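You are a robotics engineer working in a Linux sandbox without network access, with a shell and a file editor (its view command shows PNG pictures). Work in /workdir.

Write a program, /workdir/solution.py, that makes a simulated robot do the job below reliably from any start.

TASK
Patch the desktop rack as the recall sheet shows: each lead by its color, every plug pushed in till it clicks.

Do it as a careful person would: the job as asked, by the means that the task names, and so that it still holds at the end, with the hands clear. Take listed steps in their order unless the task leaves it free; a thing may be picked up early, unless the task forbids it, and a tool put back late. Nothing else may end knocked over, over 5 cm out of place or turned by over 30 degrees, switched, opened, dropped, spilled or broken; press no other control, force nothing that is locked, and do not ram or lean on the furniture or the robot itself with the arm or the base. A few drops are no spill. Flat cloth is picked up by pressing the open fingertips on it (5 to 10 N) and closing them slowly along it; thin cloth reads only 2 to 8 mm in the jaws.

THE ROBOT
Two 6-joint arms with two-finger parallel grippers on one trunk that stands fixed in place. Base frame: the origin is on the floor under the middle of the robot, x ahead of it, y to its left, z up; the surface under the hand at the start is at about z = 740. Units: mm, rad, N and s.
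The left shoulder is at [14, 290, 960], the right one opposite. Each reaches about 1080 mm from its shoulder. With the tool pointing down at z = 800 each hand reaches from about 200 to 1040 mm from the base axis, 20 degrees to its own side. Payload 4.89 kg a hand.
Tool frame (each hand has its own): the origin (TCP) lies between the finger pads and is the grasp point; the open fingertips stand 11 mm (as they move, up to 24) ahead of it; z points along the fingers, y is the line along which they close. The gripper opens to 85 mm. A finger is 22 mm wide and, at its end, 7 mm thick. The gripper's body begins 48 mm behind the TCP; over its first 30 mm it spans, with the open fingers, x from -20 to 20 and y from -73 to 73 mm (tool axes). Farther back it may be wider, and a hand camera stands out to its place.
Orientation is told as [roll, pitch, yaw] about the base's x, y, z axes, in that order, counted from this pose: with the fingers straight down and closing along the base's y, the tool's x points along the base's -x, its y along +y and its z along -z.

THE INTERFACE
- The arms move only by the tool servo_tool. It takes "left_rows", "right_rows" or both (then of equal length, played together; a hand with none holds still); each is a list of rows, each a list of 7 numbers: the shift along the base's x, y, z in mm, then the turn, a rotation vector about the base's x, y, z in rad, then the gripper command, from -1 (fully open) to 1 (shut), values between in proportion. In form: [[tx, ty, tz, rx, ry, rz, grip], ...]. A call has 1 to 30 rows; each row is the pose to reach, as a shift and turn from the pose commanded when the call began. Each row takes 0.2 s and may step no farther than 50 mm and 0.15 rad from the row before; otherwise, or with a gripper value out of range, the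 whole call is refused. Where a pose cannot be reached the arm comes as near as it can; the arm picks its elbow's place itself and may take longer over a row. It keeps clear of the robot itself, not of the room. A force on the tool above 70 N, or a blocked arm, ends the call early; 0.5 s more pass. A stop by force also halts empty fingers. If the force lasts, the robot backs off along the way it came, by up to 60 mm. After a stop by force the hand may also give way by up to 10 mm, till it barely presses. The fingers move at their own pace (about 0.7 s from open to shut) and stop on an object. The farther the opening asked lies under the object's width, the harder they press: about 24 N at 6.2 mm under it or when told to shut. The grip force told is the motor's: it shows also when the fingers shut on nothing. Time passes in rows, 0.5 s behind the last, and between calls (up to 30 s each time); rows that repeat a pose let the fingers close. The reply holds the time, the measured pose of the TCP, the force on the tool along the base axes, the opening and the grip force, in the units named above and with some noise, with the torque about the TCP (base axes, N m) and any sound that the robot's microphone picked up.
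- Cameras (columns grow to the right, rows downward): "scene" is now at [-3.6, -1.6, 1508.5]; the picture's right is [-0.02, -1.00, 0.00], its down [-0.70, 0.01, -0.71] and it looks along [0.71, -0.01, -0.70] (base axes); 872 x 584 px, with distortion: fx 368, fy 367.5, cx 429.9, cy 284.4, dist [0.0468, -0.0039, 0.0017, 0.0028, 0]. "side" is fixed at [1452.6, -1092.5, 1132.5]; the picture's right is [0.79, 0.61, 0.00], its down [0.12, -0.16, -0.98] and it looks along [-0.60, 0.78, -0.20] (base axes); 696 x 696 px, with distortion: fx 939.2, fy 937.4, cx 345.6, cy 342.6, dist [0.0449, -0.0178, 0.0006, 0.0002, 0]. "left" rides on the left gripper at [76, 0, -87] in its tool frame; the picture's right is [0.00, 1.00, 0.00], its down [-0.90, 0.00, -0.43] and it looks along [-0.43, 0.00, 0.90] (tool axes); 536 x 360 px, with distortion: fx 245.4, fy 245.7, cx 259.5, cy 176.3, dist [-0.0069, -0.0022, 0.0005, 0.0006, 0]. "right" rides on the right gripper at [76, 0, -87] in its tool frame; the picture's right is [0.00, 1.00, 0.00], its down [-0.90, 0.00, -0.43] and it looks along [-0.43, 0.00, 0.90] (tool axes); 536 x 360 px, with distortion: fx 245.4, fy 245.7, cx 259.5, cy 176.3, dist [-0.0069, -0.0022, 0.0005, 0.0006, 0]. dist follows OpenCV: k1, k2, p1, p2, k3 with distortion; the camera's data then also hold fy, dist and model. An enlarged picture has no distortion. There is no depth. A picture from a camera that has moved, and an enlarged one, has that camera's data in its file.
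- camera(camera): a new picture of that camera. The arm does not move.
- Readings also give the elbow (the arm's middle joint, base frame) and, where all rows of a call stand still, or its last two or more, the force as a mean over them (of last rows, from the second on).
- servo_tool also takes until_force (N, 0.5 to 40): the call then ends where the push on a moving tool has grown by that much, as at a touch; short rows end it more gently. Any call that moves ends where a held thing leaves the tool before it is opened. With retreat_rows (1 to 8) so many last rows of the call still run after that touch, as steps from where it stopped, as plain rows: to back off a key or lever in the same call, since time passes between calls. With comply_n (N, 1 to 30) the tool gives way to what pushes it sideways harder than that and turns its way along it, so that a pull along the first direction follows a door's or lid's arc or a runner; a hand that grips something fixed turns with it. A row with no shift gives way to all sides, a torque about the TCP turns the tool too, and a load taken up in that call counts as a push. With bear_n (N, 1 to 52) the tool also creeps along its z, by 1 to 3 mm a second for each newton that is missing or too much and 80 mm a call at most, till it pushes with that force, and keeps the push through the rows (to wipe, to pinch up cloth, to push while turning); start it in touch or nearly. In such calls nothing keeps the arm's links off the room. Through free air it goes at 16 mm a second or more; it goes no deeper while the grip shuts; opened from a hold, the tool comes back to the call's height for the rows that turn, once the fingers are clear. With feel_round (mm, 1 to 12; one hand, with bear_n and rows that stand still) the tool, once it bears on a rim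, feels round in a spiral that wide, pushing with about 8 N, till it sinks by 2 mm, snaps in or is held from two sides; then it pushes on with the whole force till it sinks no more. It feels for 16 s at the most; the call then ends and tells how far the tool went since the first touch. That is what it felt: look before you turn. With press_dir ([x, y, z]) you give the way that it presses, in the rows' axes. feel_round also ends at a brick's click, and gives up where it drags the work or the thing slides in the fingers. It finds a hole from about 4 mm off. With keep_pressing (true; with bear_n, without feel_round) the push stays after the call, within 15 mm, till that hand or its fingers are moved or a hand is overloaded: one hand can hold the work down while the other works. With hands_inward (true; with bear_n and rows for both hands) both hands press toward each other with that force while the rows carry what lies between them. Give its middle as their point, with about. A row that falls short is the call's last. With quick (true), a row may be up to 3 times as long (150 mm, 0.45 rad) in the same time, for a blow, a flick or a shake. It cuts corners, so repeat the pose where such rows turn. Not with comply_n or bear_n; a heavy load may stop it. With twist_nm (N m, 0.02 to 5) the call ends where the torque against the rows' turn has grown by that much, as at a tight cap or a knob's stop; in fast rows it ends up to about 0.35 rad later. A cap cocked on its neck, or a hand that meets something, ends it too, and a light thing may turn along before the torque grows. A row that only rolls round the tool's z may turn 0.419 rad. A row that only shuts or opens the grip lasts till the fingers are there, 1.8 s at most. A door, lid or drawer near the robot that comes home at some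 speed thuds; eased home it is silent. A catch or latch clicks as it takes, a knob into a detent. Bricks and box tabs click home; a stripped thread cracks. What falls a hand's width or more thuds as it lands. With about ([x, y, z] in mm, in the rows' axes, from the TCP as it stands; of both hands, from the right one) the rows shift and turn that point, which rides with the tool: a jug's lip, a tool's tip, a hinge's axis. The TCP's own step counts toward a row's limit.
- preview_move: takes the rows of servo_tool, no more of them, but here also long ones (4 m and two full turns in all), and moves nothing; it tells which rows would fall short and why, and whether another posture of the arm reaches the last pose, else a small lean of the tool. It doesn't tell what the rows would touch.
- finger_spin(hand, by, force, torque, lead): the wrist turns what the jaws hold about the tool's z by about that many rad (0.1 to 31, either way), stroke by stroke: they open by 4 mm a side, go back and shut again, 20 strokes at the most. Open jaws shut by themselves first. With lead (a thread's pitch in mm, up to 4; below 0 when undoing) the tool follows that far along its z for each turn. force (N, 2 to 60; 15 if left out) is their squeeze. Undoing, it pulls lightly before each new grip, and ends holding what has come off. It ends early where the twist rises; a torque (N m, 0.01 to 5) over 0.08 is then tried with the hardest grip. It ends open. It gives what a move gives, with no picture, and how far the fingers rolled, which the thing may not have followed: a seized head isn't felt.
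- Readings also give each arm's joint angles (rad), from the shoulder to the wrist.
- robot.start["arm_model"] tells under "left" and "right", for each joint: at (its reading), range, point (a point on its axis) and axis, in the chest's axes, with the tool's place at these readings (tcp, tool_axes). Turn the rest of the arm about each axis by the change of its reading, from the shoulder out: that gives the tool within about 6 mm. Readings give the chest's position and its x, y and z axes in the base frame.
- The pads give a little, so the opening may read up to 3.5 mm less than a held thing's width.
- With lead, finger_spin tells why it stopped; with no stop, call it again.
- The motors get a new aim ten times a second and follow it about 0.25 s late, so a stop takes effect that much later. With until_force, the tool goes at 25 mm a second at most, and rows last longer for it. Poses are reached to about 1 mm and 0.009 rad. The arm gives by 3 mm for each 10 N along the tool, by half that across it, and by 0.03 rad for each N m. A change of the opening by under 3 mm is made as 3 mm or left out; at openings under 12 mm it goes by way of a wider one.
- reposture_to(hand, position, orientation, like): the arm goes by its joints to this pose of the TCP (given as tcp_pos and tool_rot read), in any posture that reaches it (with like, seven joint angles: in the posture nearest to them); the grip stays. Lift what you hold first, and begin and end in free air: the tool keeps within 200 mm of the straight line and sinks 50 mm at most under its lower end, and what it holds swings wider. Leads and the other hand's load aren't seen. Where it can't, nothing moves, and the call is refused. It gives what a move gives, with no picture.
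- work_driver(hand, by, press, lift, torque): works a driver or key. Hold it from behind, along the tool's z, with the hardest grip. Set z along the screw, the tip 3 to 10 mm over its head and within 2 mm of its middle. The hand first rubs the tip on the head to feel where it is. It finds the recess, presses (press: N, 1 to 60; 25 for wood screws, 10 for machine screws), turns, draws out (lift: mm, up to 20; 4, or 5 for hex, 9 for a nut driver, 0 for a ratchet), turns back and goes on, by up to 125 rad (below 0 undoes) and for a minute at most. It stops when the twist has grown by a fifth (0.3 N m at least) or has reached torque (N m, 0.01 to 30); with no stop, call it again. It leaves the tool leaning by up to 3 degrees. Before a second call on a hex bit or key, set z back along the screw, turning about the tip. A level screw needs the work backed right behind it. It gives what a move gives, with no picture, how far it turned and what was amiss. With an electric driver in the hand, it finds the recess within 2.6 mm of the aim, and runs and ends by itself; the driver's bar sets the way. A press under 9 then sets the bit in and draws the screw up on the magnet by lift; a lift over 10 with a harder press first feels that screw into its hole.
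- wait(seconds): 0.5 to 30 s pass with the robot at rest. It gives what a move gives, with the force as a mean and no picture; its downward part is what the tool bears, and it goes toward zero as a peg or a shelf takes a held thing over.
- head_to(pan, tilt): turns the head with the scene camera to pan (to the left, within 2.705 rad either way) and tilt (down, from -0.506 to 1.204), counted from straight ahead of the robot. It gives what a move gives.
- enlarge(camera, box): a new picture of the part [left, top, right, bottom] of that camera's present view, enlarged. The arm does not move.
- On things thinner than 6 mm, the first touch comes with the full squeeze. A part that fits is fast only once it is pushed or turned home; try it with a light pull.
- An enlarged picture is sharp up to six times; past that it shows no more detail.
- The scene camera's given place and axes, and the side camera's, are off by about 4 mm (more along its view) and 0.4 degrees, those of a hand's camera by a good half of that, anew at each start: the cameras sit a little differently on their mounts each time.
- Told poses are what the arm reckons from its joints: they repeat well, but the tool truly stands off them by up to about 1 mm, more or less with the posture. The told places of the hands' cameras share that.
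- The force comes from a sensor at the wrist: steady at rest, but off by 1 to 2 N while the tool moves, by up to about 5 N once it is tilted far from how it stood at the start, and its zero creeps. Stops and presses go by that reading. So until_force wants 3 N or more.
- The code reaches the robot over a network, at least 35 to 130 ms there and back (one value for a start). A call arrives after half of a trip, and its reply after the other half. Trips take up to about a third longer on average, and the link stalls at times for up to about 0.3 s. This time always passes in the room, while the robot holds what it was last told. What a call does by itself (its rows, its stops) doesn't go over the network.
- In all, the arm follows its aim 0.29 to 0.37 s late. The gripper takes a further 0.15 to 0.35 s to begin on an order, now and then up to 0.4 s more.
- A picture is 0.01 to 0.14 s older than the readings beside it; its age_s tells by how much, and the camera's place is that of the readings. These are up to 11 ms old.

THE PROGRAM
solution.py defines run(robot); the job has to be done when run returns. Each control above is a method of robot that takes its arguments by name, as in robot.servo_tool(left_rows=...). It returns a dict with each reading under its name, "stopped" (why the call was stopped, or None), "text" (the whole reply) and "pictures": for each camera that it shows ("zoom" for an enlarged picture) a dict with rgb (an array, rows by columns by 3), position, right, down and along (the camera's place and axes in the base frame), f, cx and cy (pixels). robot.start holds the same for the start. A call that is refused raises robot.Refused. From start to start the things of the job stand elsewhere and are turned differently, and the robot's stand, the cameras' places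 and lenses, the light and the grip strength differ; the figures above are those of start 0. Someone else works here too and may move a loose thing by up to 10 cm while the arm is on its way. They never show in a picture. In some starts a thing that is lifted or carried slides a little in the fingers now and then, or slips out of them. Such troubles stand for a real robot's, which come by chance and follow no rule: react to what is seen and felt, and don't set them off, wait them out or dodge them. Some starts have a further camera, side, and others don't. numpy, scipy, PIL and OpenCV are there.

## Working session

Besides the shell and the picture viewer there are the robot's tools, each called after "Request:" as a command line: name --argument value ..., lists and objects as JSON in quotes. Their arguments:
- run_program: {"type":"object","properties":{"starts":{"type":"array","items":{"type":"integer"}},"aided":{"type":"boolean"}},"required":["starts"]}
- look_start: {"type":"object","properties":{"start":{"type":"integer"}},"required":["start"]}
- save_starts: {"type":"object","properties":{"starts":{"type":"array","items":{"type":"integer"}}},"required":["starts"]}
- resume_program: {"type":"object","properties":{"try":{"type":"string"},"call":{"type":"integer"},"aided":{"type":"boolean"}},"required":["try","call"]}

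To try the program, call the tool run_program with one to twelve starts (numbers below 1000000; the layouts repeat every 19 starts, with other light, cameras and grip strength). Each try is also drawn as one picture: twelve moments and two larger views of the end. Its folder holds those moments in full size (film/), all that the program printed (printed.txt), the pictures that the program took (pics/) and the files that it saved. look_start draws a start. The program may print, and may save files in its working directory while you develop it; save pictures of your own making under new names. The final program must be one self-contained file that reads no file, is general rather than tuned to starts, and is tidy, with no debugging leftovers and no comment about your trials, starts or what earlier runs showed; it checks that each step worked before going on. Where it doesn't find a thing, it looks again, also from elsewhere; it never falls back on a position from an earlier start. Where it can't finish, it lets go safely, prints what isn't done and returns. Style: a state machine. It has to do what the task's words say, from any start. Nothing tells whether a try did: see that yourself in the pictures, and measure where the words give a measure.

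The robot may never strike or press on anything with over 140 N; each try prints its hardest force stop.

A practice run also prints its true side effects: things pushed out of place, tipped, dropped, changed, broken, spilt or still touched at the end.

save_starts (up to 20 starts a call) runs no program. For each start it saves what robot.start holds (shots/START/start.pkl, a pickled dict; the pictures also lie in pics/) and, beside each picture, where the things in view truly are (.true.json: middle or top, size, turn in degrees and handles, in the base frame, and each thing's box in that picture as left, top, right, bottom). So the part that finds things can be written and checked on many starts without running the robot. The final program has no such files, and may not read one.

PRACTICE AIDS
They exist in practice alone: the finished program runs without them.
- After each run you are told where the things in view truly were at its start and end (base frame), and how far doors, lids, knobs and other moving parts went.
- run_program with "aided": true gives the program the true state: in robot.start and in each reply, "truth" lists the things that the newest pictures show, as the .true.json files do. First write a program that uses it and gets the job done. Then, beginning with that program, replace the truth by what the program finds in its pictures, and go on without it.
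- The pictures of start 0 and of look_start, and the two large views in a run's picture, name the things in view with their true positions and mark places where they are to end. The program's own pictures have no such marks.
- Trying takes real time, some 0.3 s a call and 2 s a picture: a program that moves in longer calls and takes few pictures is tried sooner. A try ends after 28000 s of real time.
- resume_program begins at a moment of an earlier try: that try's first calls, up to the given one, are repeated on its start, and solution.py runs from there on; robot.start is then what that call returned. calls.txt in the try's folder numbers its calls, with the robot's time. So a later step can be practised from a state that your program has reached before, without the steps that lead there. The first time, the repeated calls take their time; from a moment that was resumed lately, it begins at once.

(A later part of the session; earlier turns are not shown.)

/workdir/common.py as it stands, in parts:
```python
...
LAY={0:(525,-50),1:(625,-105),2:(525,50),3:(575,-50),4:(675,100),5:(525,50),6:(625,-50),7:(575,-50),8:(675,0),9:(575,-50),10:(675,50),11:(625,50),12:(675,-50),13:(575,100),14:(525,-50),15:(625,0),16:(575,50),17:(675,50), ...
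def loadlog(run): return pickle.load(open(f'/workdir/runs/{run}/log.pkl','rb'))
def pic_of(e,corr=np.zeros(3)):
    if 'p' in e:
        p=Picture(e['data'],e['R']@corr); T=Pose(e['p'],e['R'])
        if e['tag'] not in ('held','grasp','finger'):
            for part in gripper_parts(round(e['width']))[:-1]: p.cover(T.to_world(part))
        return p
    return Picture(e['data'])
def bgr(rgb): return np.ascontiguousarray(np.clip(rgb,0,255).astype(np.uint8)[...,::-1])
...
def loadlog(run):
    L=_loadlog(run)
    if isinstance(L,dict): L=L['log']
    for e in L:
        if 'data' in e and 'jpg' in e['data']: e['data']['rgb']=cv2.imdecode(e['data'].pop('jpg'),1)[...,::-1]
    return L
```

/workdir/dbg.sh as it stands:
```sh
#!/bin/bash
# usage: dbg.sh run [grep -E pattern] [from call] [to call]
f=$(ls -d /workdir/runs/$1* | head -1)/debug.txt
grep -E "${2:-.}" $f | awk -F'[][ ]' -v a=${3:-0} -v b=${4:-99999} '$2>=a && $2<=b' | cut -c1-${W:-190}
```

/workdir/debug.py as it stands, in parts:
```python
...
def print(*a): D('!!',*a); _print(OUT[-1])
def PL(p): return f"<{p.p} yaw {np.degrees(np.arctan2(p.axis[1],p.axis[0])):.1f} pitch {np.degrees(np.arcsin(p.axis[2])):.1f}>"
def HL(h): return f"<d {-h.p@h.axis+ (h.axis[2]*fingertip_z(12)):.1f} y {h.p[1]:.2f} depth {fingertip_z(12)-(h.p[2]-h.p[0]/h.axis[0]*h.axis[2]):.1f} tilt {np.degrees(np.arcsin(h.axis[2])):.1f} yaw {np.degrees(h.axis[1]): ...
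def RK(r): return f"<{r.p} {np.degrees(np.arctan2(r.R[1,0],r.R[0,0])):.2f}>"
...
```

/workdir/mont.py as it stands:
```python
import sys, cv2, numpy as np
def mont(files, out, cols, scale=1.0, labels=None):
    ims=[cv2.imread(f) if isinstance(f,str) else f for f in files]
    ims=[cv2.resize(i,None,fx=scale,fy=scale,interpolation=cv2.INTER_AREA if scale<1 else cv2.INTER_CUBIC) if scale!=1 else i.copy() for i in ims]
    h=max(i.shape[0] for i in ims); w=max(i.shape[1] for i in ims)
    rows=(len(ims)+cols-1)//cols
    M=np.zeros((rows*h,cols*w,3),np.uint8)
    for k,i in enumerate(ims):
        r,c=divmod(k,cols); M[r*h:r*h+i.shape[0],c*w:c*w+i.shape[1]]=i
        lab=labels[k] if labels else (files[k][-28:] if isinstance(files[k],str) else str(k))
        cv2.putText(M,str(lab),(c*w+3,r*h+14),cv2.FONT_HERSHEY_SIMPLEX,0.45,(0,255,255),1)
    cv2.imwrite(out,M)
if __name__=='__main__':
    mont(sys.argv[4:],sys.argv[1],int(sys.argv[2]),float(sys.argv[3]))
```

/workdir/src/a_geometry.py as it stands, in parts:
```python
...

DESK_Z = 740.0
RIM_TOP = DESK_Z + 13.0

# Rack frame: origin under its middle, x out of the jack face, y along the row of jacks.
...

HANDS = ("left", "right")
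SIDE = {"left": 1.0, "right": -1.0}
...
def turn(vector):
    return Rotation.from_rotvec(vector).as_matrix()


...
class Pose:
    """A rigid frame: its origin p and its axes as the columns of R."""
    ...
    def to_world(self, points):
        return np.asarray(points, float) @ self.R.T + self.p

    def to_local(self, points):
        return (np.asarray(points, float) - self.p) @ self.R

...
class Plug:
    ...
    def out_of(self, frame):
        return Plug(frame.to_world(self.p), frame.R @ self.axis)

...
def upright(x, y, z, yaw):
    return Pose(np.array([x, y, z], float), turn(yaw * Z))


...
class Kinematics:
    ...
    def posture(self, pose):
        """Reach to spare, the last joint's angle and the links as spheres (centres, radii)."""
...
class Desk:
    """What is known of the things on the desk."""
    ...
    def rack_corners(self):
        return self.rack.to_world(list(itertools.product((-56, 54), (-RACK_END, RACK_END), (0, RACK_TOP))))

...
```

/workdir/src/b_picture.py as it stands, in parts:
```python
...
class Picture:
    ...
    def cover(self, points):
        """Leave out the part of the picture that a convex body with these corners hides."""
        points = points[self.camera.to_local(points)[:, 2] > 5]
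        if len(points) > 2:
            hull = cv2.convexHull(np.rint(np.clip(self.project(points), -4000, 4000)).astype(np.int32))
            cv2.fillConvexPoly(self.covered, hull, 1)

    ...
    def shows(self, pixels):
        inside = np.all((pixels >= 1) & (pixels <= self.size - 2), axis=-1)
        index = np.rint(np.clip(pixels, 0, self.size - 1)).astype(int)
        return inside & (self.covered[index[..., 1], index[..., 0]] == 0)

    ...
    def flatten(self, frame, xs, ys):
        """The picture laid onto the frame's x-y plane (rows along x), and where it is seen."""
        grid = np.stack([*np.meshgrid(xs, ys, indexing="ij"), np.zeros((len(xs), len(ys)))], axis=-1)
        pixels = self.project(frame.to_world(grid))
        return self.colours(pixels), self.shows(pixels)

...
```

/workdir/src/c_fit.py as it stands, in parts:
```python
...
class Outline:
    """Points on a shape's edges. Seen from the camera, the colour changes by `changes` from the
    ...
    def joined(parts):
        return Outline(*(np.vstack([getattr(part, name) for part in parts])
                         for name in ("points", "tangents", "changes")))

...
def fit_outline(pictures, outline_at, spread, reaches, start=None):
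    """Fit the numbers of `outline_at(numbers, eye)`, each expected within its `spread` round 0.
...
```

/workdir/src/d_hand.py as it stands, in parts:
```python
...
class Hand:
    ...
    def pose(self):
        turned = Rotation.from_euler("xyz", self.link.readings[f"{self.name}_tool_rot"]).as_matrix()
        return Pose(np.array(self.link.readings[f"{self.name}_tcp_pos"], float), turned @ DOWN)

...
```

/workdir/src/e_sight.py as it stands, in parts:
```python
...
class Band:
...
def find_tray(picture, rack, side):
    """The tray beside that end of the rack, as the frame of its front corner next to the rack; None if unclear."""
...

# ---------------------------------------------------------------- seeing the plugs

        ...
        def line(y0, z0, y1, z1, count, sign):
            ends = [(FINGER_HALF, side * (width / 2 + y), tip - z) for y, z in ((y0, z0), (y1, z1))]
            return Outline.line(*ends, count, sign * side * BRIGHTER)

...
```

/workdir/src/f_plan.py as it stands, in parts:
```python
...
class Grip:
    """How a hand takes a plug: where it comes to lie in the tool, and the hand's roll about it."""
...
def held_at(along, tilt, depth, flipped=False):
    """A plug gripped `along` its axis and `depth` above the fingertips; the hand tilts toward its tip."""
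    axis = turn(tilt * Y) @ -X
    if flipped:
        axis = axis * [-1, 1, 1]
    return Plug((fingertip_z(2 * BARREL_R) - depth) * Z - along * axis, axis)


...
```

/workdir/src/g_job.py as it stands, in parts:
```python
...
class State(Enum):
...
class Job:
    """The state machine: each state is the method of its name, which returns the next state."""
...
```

View /workdir/view/m.png

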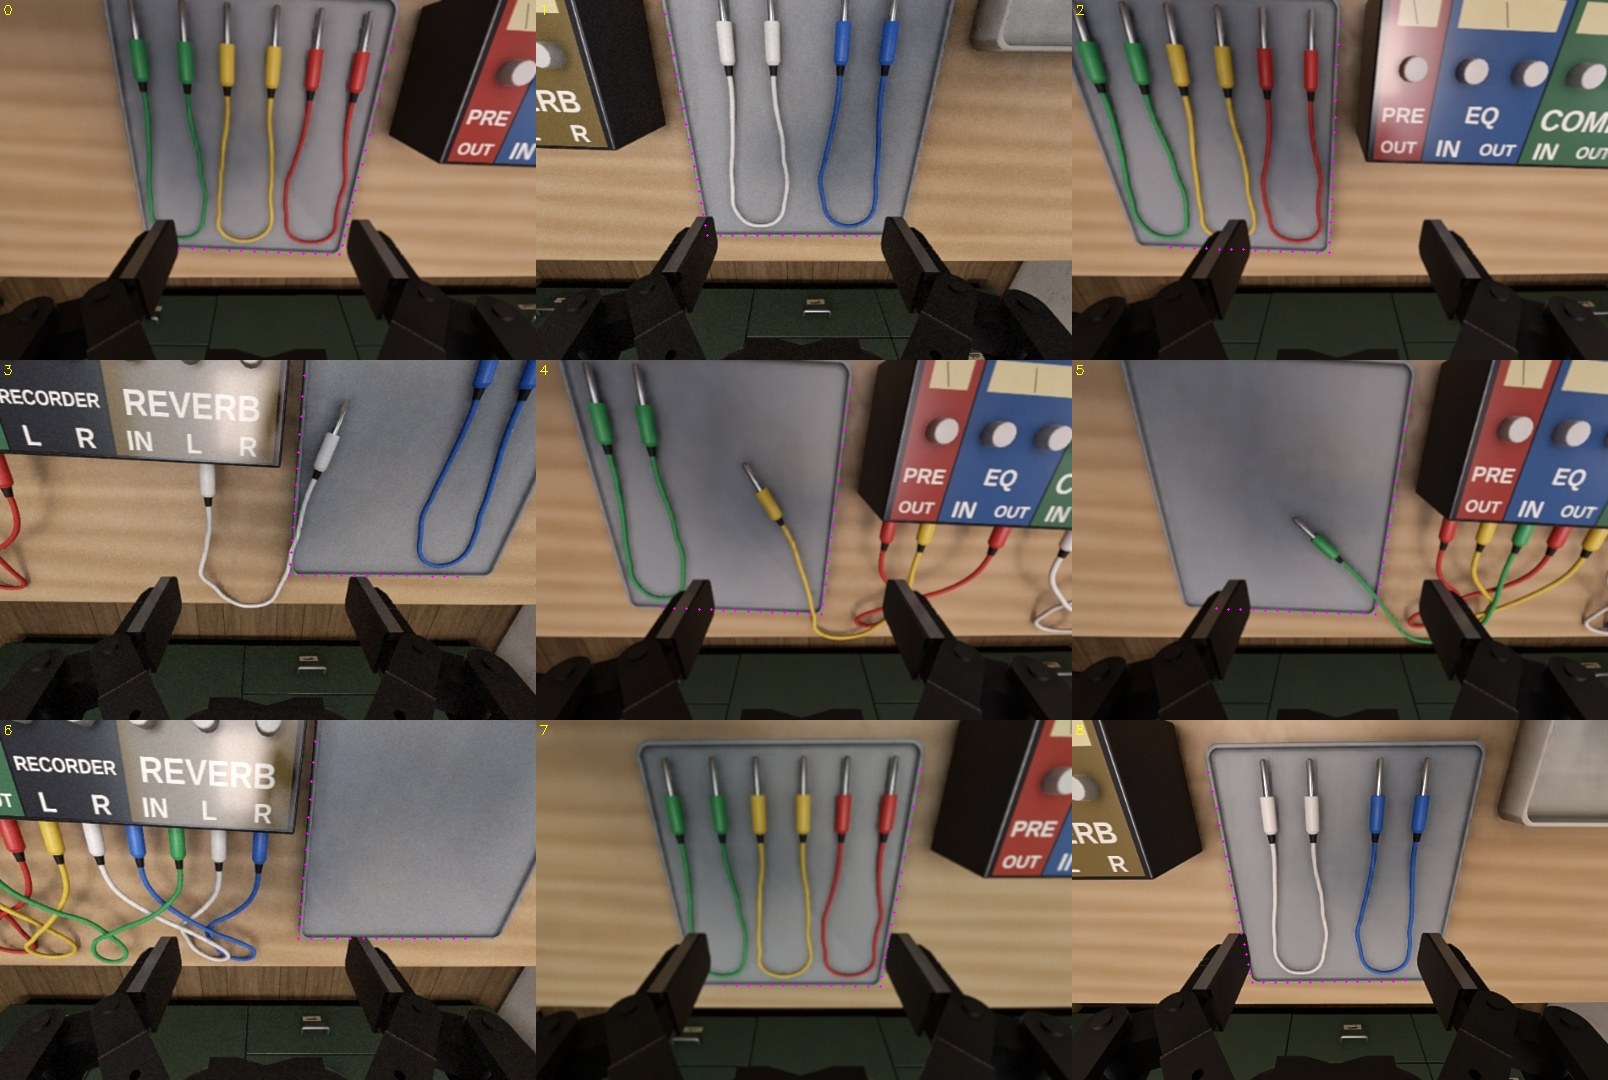

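```bash
cd /workdir && python3 - <<'E'
s=open('src/e_sight.py').read()
new='''def fit_tray(picture, tray):
    """The tray moved onto those of its edges that the picture shows."""
    wood = np.array([1.0, 0.2, -1.2]) * np.linalg.det(tray.R)
    rims = Outline.joined([Outline.line([-RIM_LENGTH, 0, 0], [-10, 0, 0], 80, -wood),
                           Outline.line([0, 10, 0], [0, RIM_LENGTH, 0], 80, -wood)])

    def moved(values):
        return Pose(tray.to_world([*values[:2], 0]), turn(values[2] * Z) @ tray.R)

    values, share = fit_outline([picture], lambda values, eye: rims.out_of(moved(values)), [3, 3, 0.008], (6, 3, 1.5))
    D('tray', values, share)  #D
    return moved(values) if share > 0.5 else tray


'''
s=s.replace('# ---------------------------------------------------------------- seeing the plugs',new+'# ---------------------------------------------------------------- seeing the plugs')
open('src/e_sight.py','w').write(s)
s=open('src/a_geometry.py').read()
s=s.replace("DESK_Z = 740.0\nRIM_TOP = DESK_Z + 13.0\n","DESK_Z = 740.0\n").replace("HANDS = (",'''# Tray frame: origin on its rim's front corner next to the rack, x out of the front, y along the front rim.
RIM_TOP, RIM_WIDTH, RIM_LENGTH = DESK_Z + 13.0, 4.0, 250.0

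HANDS = (''')
open('src/a_geometry.py','w').write(s)
E
cat > t_tray2.py <<'E'
from common import *
import sys,time
np.set_printoptions(suppress=True,precision=1)
def D(*a): print('   ',*a)
ims=[]
for run in sys.argv[1:]:
    L=loadlog(run); dbg=open(glob.glob('runs/'+run+'*')[0]+'/debug.txt').read(); cal={h:np.array(v.split(),float) for h,v in re.findall(r'calibrate (\w+) \[(.*)\]',dbg)}
    m=re.search(r' order .*<\[(.*)\] (\S+)>',dbg); rack=upright(*map(float,m.group(1).split()),np.radians(float(m.group(2))))
    idx=[i for i,e in enumerate(L) if e['tag']=='overlook']; trays={}
    def P(e):
        pic=pic_of(e,cal[e['hand']]); pic.cover(Desk(rack).rack_corners()); return pic
    for i in idx[:2]:
        side=np.sign(rack.to_local(L[i]['p'])[1]); trays[side]=find_tray(P(L[i]),rack,side)
    for i,e in enumerate(L):
        if e['tag']=='look_closely':
            side=np.sign(rack.to_local(e['p'])[1]); t=trays[side]
            if abs(t.to_local(e['p'])[1])>50: continue
            print(run,i,side,t.to_local(e['p'])); pic=P(e); t=fit_tray(pic,t)
            x0=t.to_local(e['p'])[0]
            rgb,seen=pic.flatten(t,np.arange(x0-85,x0+5,0.25),np.arange(-20,50,0.25))
            im=bgr(255*(rgb/255)**0.7); im[::16,80]=(255,0,255); im[::16,96]=(0,255,0); ims.append(im)
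mont(ims[:10],'view/m.png',5,1.0)
E
python3 t_tray2.py 013_start0 013_start12 012_start12
```

```text
013_start0 8 -1.0 [-181.    31.5   59.1]Traceback (most recent call last):
  File "/workdir/t_tray2.py", line 18, in <module>
    print(run,i,side,t.to_local(e['p'])); pic=P(e); t=fit_tray(pic,t)
                                                      ~~~~~~~~^^^^^^^
  File "src", line 766, in fit_tray
NameError: name 'D' is not defined
```

View /workdir/view/m.png

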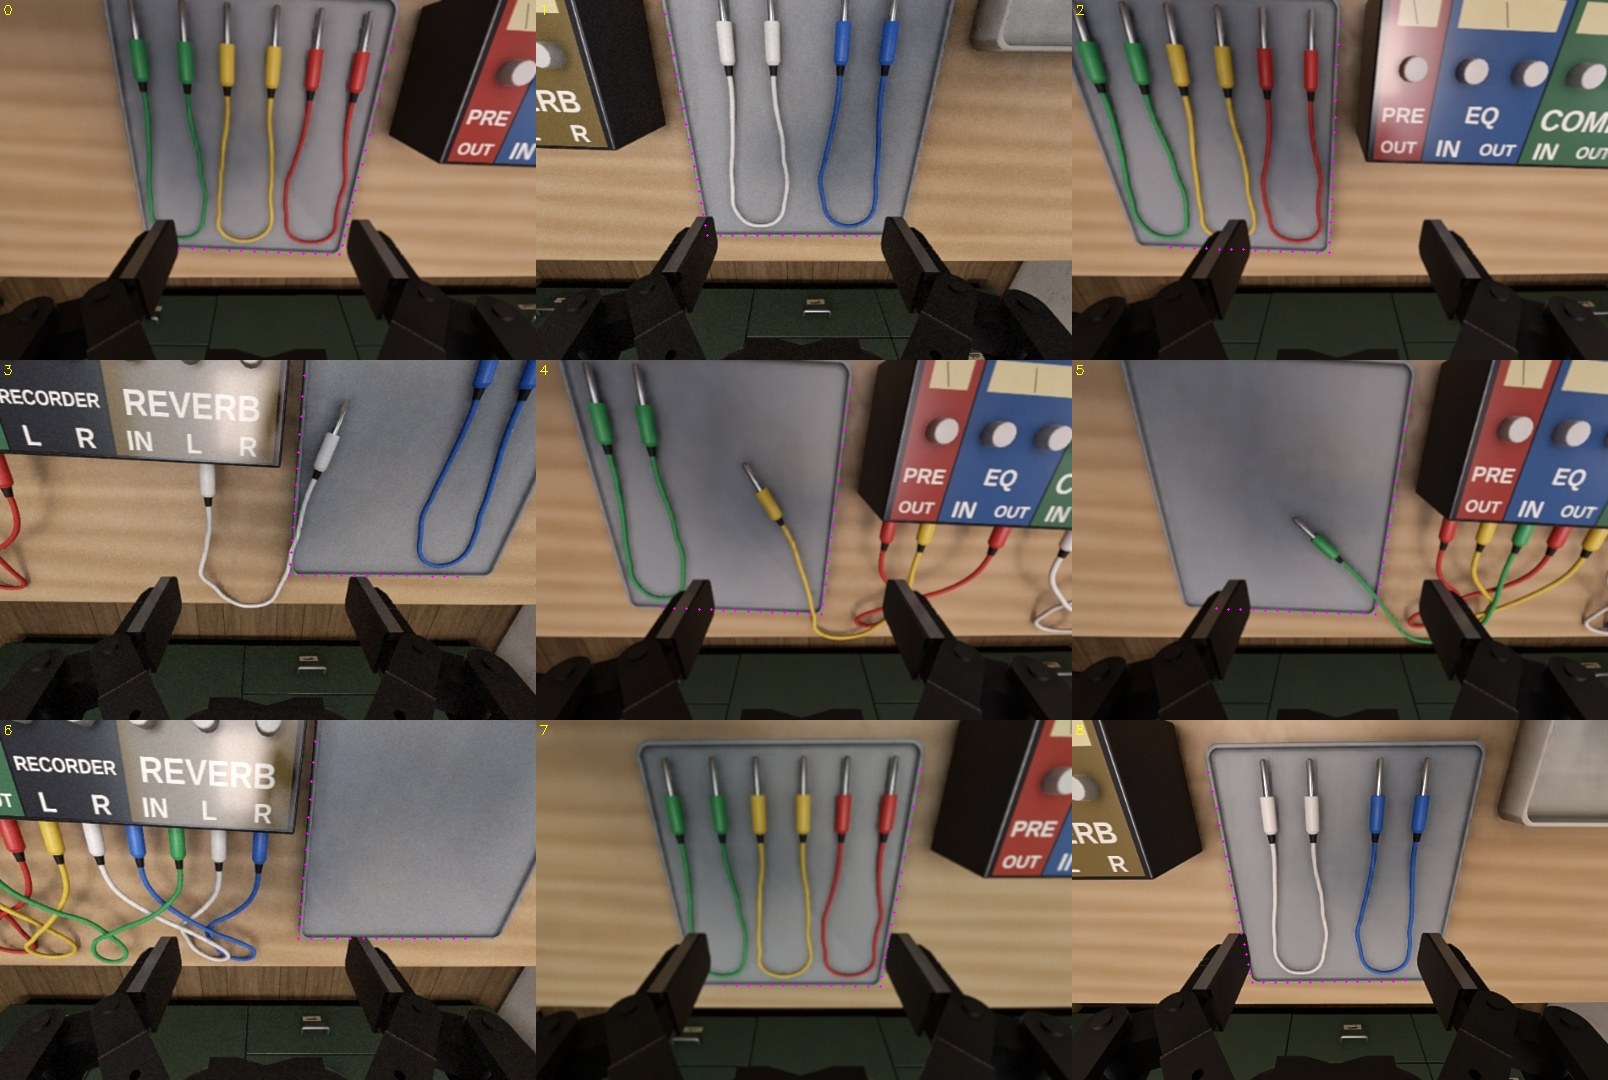

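```bash
cd /workdir && cat >> common.py <<'E'
np.set_printoptions(suppress=True,precision=1,linewidth=200)
VERBOSE=[True]
def D(*a):
    if VERBOSE[0]: print('   ',*[round(float(x),2) if isinstance(x,(float,np.floating)) else x for x in a])
for _l in open('/workdir/debug.py').read().split('\n'):
    if _l.startswith(('def PL','def HL','def RK')): exec(_l)
E
python3 t_tray2.py 013_start0 013_start12 012_start12
```

```text
013_start0 8 -1.0 [-181.    31.5   59.1]
    tray [0. 0. 0.] 0.0
013_start0 12 -1.0 [-128.1   28.6   58.1]
    tray [0. 0. 0.] 0.0
013_start0 16 1.0 [-182.4   46.2   58.4]
    tray [0. 0. 0.] 0.0
013_start0 20 1.0 [-105.9   23.1   55.9]
    tray [0. 0. 0.] 0.0
013_start0 23 1.0 [-113.1   20.5   61.6]
    tray [0. 0. 0.] 0.0
013_start0 26 1.0 [-112.1   24.6   62.3]
    tray [0. 0. 0.] 0.0
013_start0 55 -1.0 [-77.9  49.8  59.1]
    tray [0. 0. 0.] 0.0
013_start12 8 -1.0 [-178.6   32.1   57.9]
    tray [0. 0. 0.] 0.0
013_start12 12 -1.0 [-147.9   32.9   58.1]
    tray [0. 0. 0.] 0.0
013_start12 17 1.0 [-181.4   46.1   60.7]
    tray [0. 0. 0.] 0.0
013_start12 21 1.0 [-138.1   31.2   57.7]
    tray [0. 0. 0.] 0.0
012_start12 8 -1.0 [-178.4   31.7   57.8]
    tray [0. 0. 0.] 0.0
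012_start12 13 -1.0 [-81.8 -28.8  54.4]
    tray [0. 0. 0.] 0.0
012_start12 18 -1.0 [-81.8 -28.   53.9]
    tray [0. 0. 0.] 0.0
012_start12 23 -1.0 [-82.2 -27.7  53.9]
    tray [0. 0. 0.] 0.0
012_start12 28 -1.0 [-82.6 -28.5  53.1]
    tray [0. 0. 0.] 0.0
012_start12 33 -1.0 [-82.1 -28.2  53.2]
    tray [0. 0. 0.] 0.0
012_start12 38 -1.0 [-81.6 -29.1  54.4]
    tray [0. 0. 0.] 0.0
012_start12 43 -1.0 [-82.9 -27.8  53.1]
    tray [0. 0. 0.] 0.0
012_start12 78 1.0 [-182.7   46.5   60.7]
    tray [0. 0. 0.] 0.0
012_start12 83 1.0 [-148.9   39.5   55.7]
    tray [0. 0. 0.] 0.0
012_start12 88 1.0 [-81.9 -22.5  58.1]
    tray [0. 0. 0.] 0.0
012_start12 93 1.0 [-80.9 -21.7  57.2]
    tray [0. 0. 0.] 0.0
012_start12 98 1.0 [-81.4 -22.5  57.4]
    tray [0. 0. 0.] 0.0
012_start12 103 1.0 [-81.  -21.3  58. ]
    tray [0. 0. 0.] 0.0
012_start12 113 1.0 [-81.4 -26.3  55.3]
    tray [0. 0. 0.] 0.0
```

```bash
cd /workdir && sed -i 's/80, -wood)/80, wood)/g' src/e_sight.py && sed -i 's/ims\[:10\]/ims[:12]+ims[20:23]/' t_tray2.py && python3 t_tray2.py 013_start0 013_start12 012_start12 | paste - - | cut -c1-110
```

```text
013_start0 8 -1.0 [-181.    31.5   59.1]	    tray [-0.  -2.2  0. ] 0.96
013_start0 12 -1.0 [-128.1   28.6   58.1]	    tray [-0.  -1.8  0. ] 1.0
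013_start0 16 1.0 [-182.4   46.2   58.4]	    tray [ 0.  -1.4  0. ] 0.97
013_start0 20 1.0 [-105.9   23.1   55.9]	    tray [ 0.  -1.2  0. ] 0.92
013_start0 23 1.0 [-113.1   20.5   61.6]	    tray [ 0.  -1.1  0. ] 0.98
013_start0 26 1.0 [-112.1   24.6   62.3]	    tray [ 0.  -0.9  0. ] 0.96
013_start0 55 -1.0 [-77.9  49.8  59.1]	    tray [0.9 0.5 0. ] 1.0
013_start12 8 -1.0 [-178.6   32.1   57.9]	    tray [-0.  -2.1  0. ] 0.97
013_start12 12 -1.0 [-147.9   32.9   58.1]	    tray [-0.  -1.3  0. ] 0.97
013_start12 17 1.0 [-181.4   46.1   60.7]	    tray [-0.  -2.4 -0. ] 0.93
013_start12 21 1.0 [-138.1   31.2   57.7]	    tray [-0.  -0.9 -0. ] 0.95
012_start12 8 -1.0 [-178.4   31.7   57.8]	    tray [-0. -2.  0.] 1.0
012_start12 13 -1.0 [-81.8 -28.8  54.4]	    tray [ 0.7 -4.1  0. ] 0.96
012_start12 18 -1.0 [-81.8 -28.   53.9]	    tray [ 0.5 -3.7 -0. ] 0.98
012_start12 23 -1.0 [-82.2 -27.7  53.9]	    tray [ 1.2 -3.7 -0. ] 1.0
012_start12 28 -1.0 [-82.6 -28.5  53.1]	    tray [ 0.6 -3.8 -0. ] 0.98
012_start12 33 -1.0 [-82.1 -28.2  53.2]	    tray [ 0.5 -3.9 -0. ] 0.98
012_start12 38 -1.0 [-81.6 -29.1  54.4]	    tray [ 0.8 -3.5 -0. ] 1.0
012_start12 43 -1.0 [-82.9 -27.8  53.1]	    tray [ 1.4 -3.9  0. ] 1.0
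012_start12 78 1.0 [-182.7   46.5   60.7]	    tray [ 0.  -1.1  0. ] 1.0
012_start12 83 1.0 [-148.9   39.5   55.7]	    tray [ 0.  -3.4  0. ] 0.95
012_start12 88 1.0 [-81.9 -22.5  58.1]	    tray [-0.3 -2.3  0. ] 1.0
012_start12 93 1.0 [-80.9 -21.7  57.2]	    tray [-0.7 -2.1  0. ] 1.0
012_start12 98 1.0 [-81.4 -22.5  57.4]	    tray [-0.6 -2.2  0. ] 0.98
012_start12 103 1.0 [-81.  -21.3  58. ]	    tray [ 0.1 -2.   0. ] 0.97
012_start12 113 1.0 [-81.4 -26.3  55.3]	    tray [-0.3 -2.   0. ] 0.99
```

View /workdir/view/m.png

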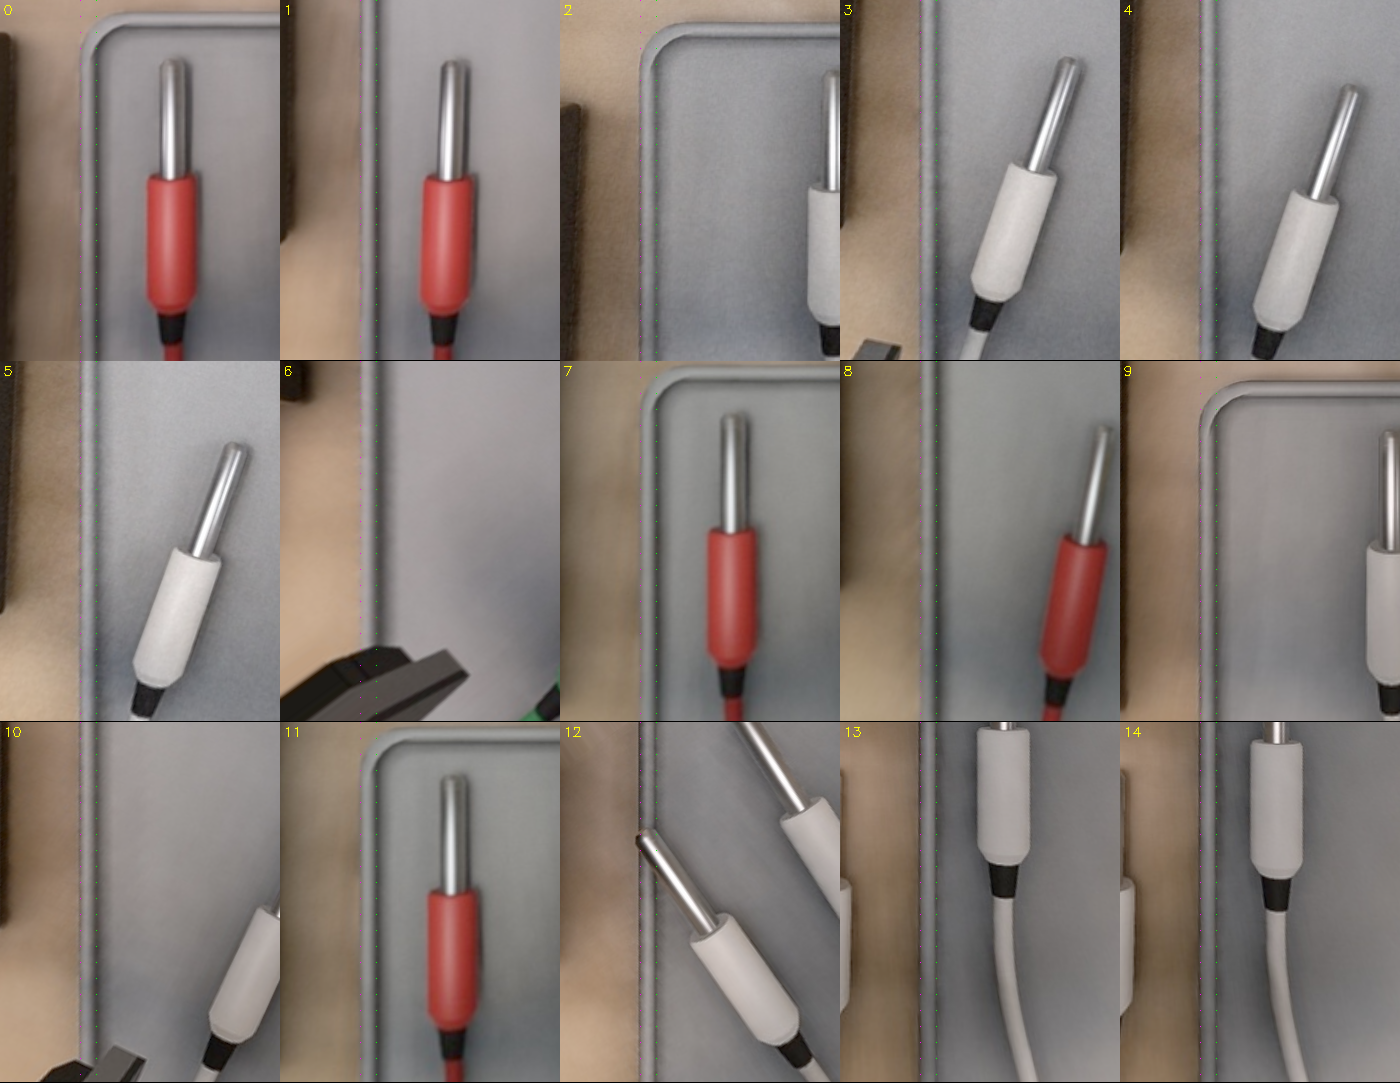

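```bash
cd /workdir && W=200 ./dbg.sh 012_start12 'no hand|put down| spot white' | tail -8; python3 - <<'E'
import pickle
S=pickle.load(open('/workdir/runs/012_start12/log.pkl','rb'))['snaps']
print(list(S)[-30:])
E
W=200 ./dbg.sh 012_start12 '!!' | cut -d' ' -f4- | sort | uniq -c
```

```text
[661 t1544 p118]   spot white <[977.4 -10.8 747.8] yaw -50.0 pitch 2.1> 0.8 0.79
[661 t1544 p118] !! FIND_PLUG: no hand can take the white plug where it lies
[667 t1563 p120]   spot white <[1128.3 -133.8  748.2] yaw 125.0 pitch 3.9> 0.71 0.51
[667 t1563 p120]   spot white <[1069.7 -204.8  754.4] yaw 9.5 pitch -6.1> 0.69 0.68
[667 t1563 p120] !! FIND_PLUG: no hand can take the white plug where it lies
[674 t1581 p123]   spot white <[1127.8 -189.6  754.2] yaw 62.6 pitch -0.8> 0.92 0.55
[674 t1581 p123]   spot white <[977.2 -11.8 748.6] yaw -48.7 pitch 0.8> 0.77 0.86
[674 t1581 p123] !! FIND_PLUG: no hand can take the white plug where it lies
[(582, 'STEADY'), (584, 'RECOVER'), (590, 'FIND_RACK'), (593, 'CHOOSE'), (593, 'FIND_PLUG'), (596, 'PICK'), (605, 'AIM'), (608, 'STEADY'), (610, 'RECOVER'), (616, 'FIND_RACK'), (619, 'CHOOSE'), (619, 'FIND_PLUG'), (622, 'PICK'), (633, 'HAND_OVER'), (644, 'AIM'), (647, 'STEADY'), (650, 'RECOVER'), (656, 'FIND_RACK'), (659, 'CHOOSE'), (659, 'FIND_PLUG'), (661, 'RECOVER'), (661, 'FIND_RACK'), (664, 'CHOOSE'), (664, 'FIND_PLUG'), (667, 'RECOVER'), (667, 'FIND_RACK'), (670, 'CHOOSE'), (670, 'FIND_PLUG'), (674, 'RECOVER'), (674, 'FINISH')]
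      3 !! FIND_PLUG: no hand can take the white plug where it lies
      1 !! Not done: red in jack 1, red in jack 4, white in jack 9, white in jack 6, yellow in jack 2, yellow in jack 5, blue in jack 10, blue in jack 7, green in jack 3, green in jack 8
     22 !! STEADY: the other hand does not bear on the rack
```

```bash
cd /workdir && cat >> common.py <<'E'
import io
class FakeRobot:
    def __init__(self,s): self.start=pickle.load(open(f'/workdir/shots/{s%19}/start.pkl','rb'))
def unsnap(run,key):
    S=pickle.load(open(glob.glob(f'/workdir/runs/{run}*')[0]+'/log.pkl','rb'))['snaps']
    if isinstance(key,int): key=[k for k in S if k[0]==key][-1]
    robot=FakeRobot(int(run.split('start')[1]))
    class U(pickle.Unpickler):
        def persistent_load(self,k): return robot if k=='robot' else None if k=='big' else State[k[6:]] if k.startswith('state:') else globals()[k[6:]]
    return U(io.BytesIO(S[key])).load()
def jobfor(s):
    job=Job(FakeRobot(s)); x,y=LAY[s%19]
    job.desk.sheet=upright(x,y,DESK_Z,0); job.desk.rack=upright(min(x+195,840),y,DESK_Z,0)
    return job
E
python3 - <<'E'
from common import *
job,st=unsnap('012_start12',(661,'RECOVER'))
print(RK(job.desk.rack),RK(job.desk.sheet),job.desk.seated)
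plug=job.last_seen['white'][0]; print(PL(plug))
for h in job.hands.values():
  for flipped in (False,True):
    for tilt in (0,10,20,30):
        row=[]
        for roll in (-30,-18,0,18,30):
            g=Grip(h,held_at(16,np.radians(tilt),3,flipped),np.radians(roll),0); pose=g.pose(plug)
            r,tw=h.arm.posture(pose)[:2]; row.append((round(r),round(tw,1)))
        print(h.name,flipped,tilt,[(int(a),float(b)) for a,b in row])
E
```

```text
<[839.7 -50.4 741.3] -0.01> <[773.  -51.3 741.4] -0.28> {}
<[977.4 -10.8 747.8] yaw -50.0 pitch 2.1>
left False 0 [(-163, -0.7), (-133, -0.7), (-95, -0.6), (-64, -0.5), (-50, -0.5)]
left False 10 [(-118, -0.7), (-91, -0.6), (-54, -0.6), (-25, -0.6), (-14, -0.6)]
left False 20 [(-76, -0.6), (-51, -0.6), (-17, -0.6), (8, -0.6), (17, -0.7)]
left False 30 [(-38, -0.5), (-16, -0.5), (13, -0.6), (34, -0.6), (41, -0.7)]
left True 0 [(-163, 2.4), (-133, 2.5), (-95, 2.6), (-64, 2.6), (-50, 2.6)]
left True 10 [(-118, 2.4), (-91, 2.5), (-54, 2.6), (-25, 2.6), (-14, 2.6)]
left True 20 [(-76, 2.5), (-51, 2.5), (-17, 2.6), (8, 2.5), (17, 2.5)]
left True 30 [(-38, 2.6), (-16, 2.6), (13, 2.6), (34, 2.5), (41, 2.4)]
right False 0 [(-222, -1.3), (-165, -1.2), (-82, -1.2), (-6, -1.1), (34, -1.1)]
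right False 10 [(-207, -1.3), (-151, -1.2), (-69, -1.2), (3, -1.2), (42, -1.2)]
right False 20 [(-190, -1.3), (-137, -1.3), (-60, -1.2), (8, -1.2), (42, -1.2)]
right False 30 [(-172, -1.3), (-123, -1.3), (-53, -1.2), (6, -1.2), (36, -1.2)]
right True 0 [(-222, 1.9), (-165, 1.9), (-82, 2.0), (-6, 2.0), (34, 2.0)]
right True 10 [(-207, 1.9), (-151, 1.9), (-69, 2.0), (3, 2.0), (42, 2.0)]
right True 20 [(-190, 1.8), (-137, 1.9), (-60, 1.9), (8, 1.9), (42, 1.9)]
right True 30 [(-172, 1.8), (-123, 1.9), (-53, 1.9), (6, 1.9), (36, 1.9)]
```

```bash
cd /workdir && for r in 013_start0 013_start12; do echo == $r; W=150 ./dbg.sh $r ' probe | felt | eased | push ' | cut -d' ' -f1,4- | sed 's/ room.*//' ; done | head -90
```

```text
== 013_start0
[42 probe depth 8.16 F [ 0.8  0.1 -1.5] at [-13.1   0.2  -0.3]
[44 eased [ 0.5  0.1 -1.9] -> [ 0.8  0.  -2.1] at [-13.1   0.2  -0.3]
[45 push 26.44 gap -0.57 F [15.2  1.7 -4.3] 0
[46 push 3.0 gap -2.51 F [17.9  1.1 -4. ] 1
[79 probe depth 0.2 F [ 2.5  0.  -1.7] at [-5.1 -0.5  2.7]
[80 felt depth 14.6 F [-0.5 -0.6 -0.8] at [-19.5  -0.4  -0.8]
[82 eased [-1.  -0.5 -0.3] -> [-1.1 -0.1 -0.1] at [-19.5  -0.4  -0.8]
[83 push 20.0 gap -1.32 F [ 8.9  1.4 -3.2] 0
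[84 push 3.0 gap -4.33 F [ 9.3  1.7 -3.5] 1
[118 probe depth 8.65 F [0.2 0.6 1. ] at [-13.5   0.1  -1.8]
[120 eased [0.2 0.6 1.1] -> [0.1 0.5 1. ] at [-13.5   0.1  -1.8]
[121 push 25.95 gap -0.44 F [13.1 -2.2 -2. ] 1
[193 probe depth 8.34 F [ 0.1 -0.4  0. ] at [-13.2   2.5  -0.2]
[223 probe depth 1.02 F [0.2 0.8 0.1] at [-5.9  2.1 -0.1]
[224 felt depth 18.03 F [ 3.9  0.1 -2.2] at [-22.9  -0.5  -1. ]
[226 eased [ 3.2 -0.3 -2.4] -> [ 3.  -0.4 -0.6] at [-22.9  -0.6  -1.1]
[227 push 16.58 gap -1.65 F [ 9.4 -0.6 -2.3] 0
[228 push 3.0 gap -4.01 F [12.8  1.2 -1.8] 1
[259 probe depth 8.79 F [ 1.3  2.2 -0.5] at [-13.7   0.5  -0.4]
[261 eased [ 0.8  2.4 -0.4] -> [-1.3  0.6 -1.8] at [-13.5   0.5  -0.3]
[262 push 25.98 gap -1.26 F [11.3  0.6 -3.2] 1
[295 probe depth 1.01 F [ 3.2  0.1 -1.1] at [-5.9 -1.8  0.4]
[296 felt depth 16.85 F [ 0.1 -0.9  0.1] at [-21.7   0.1  -0.5]
[298 eased [-1.6  0.   0.5] -> [-1.4  0.5 -1.5] at [-21.7   0.2  -0.5]
[299 push 17.75 gap -1.66 F [ 9.1 -0.9 -3.7] 0
[300 push 3.0 gap -4.63 F [ 9.4  1.5 -3.7] 1
[335 probe depth 8.16 F [0.4 0.  0.4] at [-13.1   0.   -0.4]
[337 eased [ 0.6 -0.3  0.5] -> [ 0.5 -0.3  0.4] at [-13.2   0.1  -0.6]
[338 push 26.33 gap -2.07 F [ 9.9 -1.2 -1.6] 1
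[369 probe depth 0.44 F [ 3.4 -0.3 -0.8] at [-5.3  0.2  2.9]
[370 felt depth 17.57 F [0.5 0.4 0.2] at [-22.5  -0.    0.3]
[372 eased [-0.7  0.   0. ] -> [-1.  -0.2  0. ] at [-22.5  -0.    0.3]
[373 push 16.99 gap -0.6 F [16.2 -2.8 -4. ] 0
[374 push 3.0 gap -3.6 F [15.8 -3.1 -2.6] 1
[407 probe depth 8.02 F [ 1.   0.2 -1.5] at [-12.9   0.    0.3]
[409 eased [ 1.1  0.2 -1.5] -> [0.  0.9 0.3] at [-13.8  -0.2   0.3]
[410 push 25.68 gap -1.62 F [ 8.6  0.8 -2.5] 0
[411 push 3.0 gap -3.82 F [ 9.9  1.4 -3.4] 1
[442 probe depth 8.99 F [ 0.5  0.6 -1.3] at [-13.9  -0.5  -0.6]
[444 eased [ 0.1  0.4 -1.8] -> [-0.2  0.6 -0.4] at [-13.4  -0.4  -0.6]
[445 push 26.07 gap -1.69 F [ 9.7  2.8 -0.1] 0
[446 push 3.0 gap -3.73 F [11.7  3.3 -0.7] 1
== 013_start12
[40 probe depth 8.06 F [ 0.  -0.5 -1.4] at [-13.    0.3   0.1]
[42 eased [-0.3 -0.5 -0.9] -> [ 0.  -0.6 -1. ] at [-13.    0.3   0.1]
[43 push 26.54 gap -2.37 F [ 9.2  0.7 -2.1] 1
[74 probe depth -0.12 F [ 0.3 -0.1  0.4] at [-4.8 -0.2  2.7]
[75 felt depth 11.41 F [0.3 0.2 0.1] at [-16.3   0.7  -0.9]
[77 eased [-0.7  1.1  0.3] -> [-0.8  0.8  0.1] at [-16.3   0.7  -0.9]
[78 push 23.2 gap 1.04 F [20.8  2.5 -2.5] 0
[79 push 3.0 gap -0.73 F [22.3  1.7 -3.5] 0
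[80 push 3.0 gap -7.42 F [12.3  1.4 -3. ] 0
[81 push 3.0 gap -8.61 F [21.2  2.5 -4. ] 0
[97 push 5.73 gap -2.31 F [12.5  0.7 -0.1] 1
[127 probe depth 8.99 F [0.1 0.1 0.1] at [-13.9  -0.4  -1.6]
[129 eased [0.1 0.3 0.1] -> [ 0.1  0.1 -0.4] at [-13.8  -0.4  -1.7]
[130 push 25.74 gap -0.92 F [14.8 -1.5 -0.2] 1
[175 probe depth 8.7 F [ 1.3 -3.8  0.4] at [-13.6   0.8   0.2]
[177 eased [ 1.1 -3.8  0. ] -> [ 1.1 -3.9  0.2] at [-13.6   0.8   0.2]
[178 push 25.9 gap -3.0 F [ 9.1 -2.2  0.6] 1
[211 probe depth 8.27 F [ 0.1 -1.4 -0.1] at [-13.2  -0.1  -0.5]
[213 eased [-0.1 -1.5 -0.1] -> [ 0.  -0.9 -1.1] at [-12.9  -0.2  -0.3]
[214 push 26.63 gap -1.54 F [12.8 -0.2 -2.8] 0
[215 push 3.0 gap -4.24 F [13.6 -0.5 -2.8] 0
[216 push 3.0 gap -6.22 F [17.  -0.3 -3.4] 0
[217 push 3.0 gap -7.89 F [20.7  1.5 -4.7] 1
[251 probe depth -0.08 F [-0.1  0.2 -0.9] at [-4.8 -1.9  3.4]
[252 felt depth 17.74 F [ 0.2 -0.1 -1.1] at [-22.6   1.3  -2.9]
[254 eased [-0.6  0.8 -0.8] -> [-1.1  1.  -0.8] at [-22.6   1.3  -2.9]
[255 push 16.86 gap -1.77 F [10.1  2.2 -2.2] 0
[256 push 3.0 gap -4.67 F [11.   1.1 -1.5] 1
[290 probe depth 8.58 F [-0.2  0.6  0.6] at [-13.5   0.3  -0.3]
[292 eased [0.4 0.6 0.6] -> [0.  0.5 0.6] at [-13.6   0.4  -0.4]
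[293 push 25.92 gap -1.31 F [12.8 -0.7 -2.3] 1
[328 probe depth 0.35 F [ 1.7 -0.5 -0.2] at [-5.3  0.6  4.2]
[329 felt depth 9.53 F [ 0.6 -0.9 -0.2] at [-14.4   1.2   1.4]
[331 eased [-0.6 -0.5 -0.2] -> [-1.  -0.6 -0.1] at [-14.4   1.2   1.4]
[332 push 25.07 gap 2.49 F [25.7 -4.3 -0.3] 0
[356 push 21.19 gap -1.63 F [11.  -3.7  0.8] 0
[357 push 3.0 gap -4.54 F [13.9 -4.7  0.6] 1
[391 probe depth 7.7 F [ 0.7 -0.5 -0.3] at [-12.6   0.3  -0.5]
[393 eased [ 0.7 -0.6 -0.4] -> [ 0.4 -0.1 -0.2] at [-12.7   0.3  -0.8]
[394 push 26.8 gap -1.69 F [13.2  1.5 -2.5] 1
[437 probe depth 7.76 F [ 0.5  0.4 -0.5] at [-12.7  -0.1  -0.5]
[439 eased [ 0.6  0.4 -0.7] -> [ 0.   0.5 -0.8] at [-12.7  -0.1  -0.5]
[440 push 26.84 gap 1.95 F [27.1 -4.  -0.7] 0
[458 push 17.97 gap -2.01 F [12.  -0.4 -0.2] 0
[459 push 3.0 gap -5.03 F [12.4  0.1  0.2] 0
[460 push 3.0 gap -6.67 F [16.3 -0.1  0. ] 1
```

```bash
cd /workdir && for r in 013_start0 013_start12; do W=150 ./dbg.sh $r ' gap [0-9] ' | cut -d' ' -f1,3,5- | tr '\n' ';' ; echo; done; python3 - <<'E'
import re
for r in ('013_start0','013_start12'):
    L=[l for l in open(f'/workdir/runs/{r}/debug.txt') if ' == ' in l]
    T={}
    for a,b in zip(L,L[1:]):
        t=lambda l: float(re.search(r' t(\d+)',l).group(1)); k=a.split()[4]; T[k]=T.get(k,0)+t(b)-t(a)
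    print(T)
E
```

```text
[456 p59] 0 -1.0;[457 p60] 1 -0.75;[458 p61] 2 -0.75;[461 p63] 3 -0.25;[462 p64] 4 0.25;[463 p65] 5 -0.75;[467 p67] 6 -1.25;[468 p68] 7 -1.0;[469 p69] 8 -1.25;[472 p71] 9 -1.25;
[88 p15] 3 0.75;[339 p41] 6 None;[343 p43] 6 16.75;[447 p53] 7 12.75;[470 p55] 0 -1.5;[471 p56] 1 -1.25;[472 p57] 2 -1.0;[475 p59] 3 -1.0;[476 p60] 4 -1.0;[477 p61] 5 -0.5;[480 p63] 6 -0.5;[481 p64] 7 -0.5;[482 p65] 8 -1.5;[486 p67] 9 -1.0;
{'FIND_RACK': 31.0, 'READ_SHEET': 3.0, 'FIND_LEADS': 15.0, 'CHOOSE': 0.0, 'FIND_PLUG': 94.0, 'PICK': 330.0, 'AIM': 152.0, 'STEADY': 103.0, 'INSERT': 156.0, 'PUSH': 145.0, 'RECOVER': 6.0, 'VERIFY': 21.0}
{'FIND_RACK': 8.0, 'READ_SHEET': 3.0, 'FIND_LEADS': 18.0, 'CHOOSE': 0.0, 'FIND_PLUG': 74.0, 'PICK': 224.0, 'AIM': 109.0, 'STEADY': 124.0, 'INSERT': 130.0, 'PUSH': 185.0, 'REGRIP': 61.0, 'HAND_OVER': 76.0, 'VERIFY': 24.0}
```

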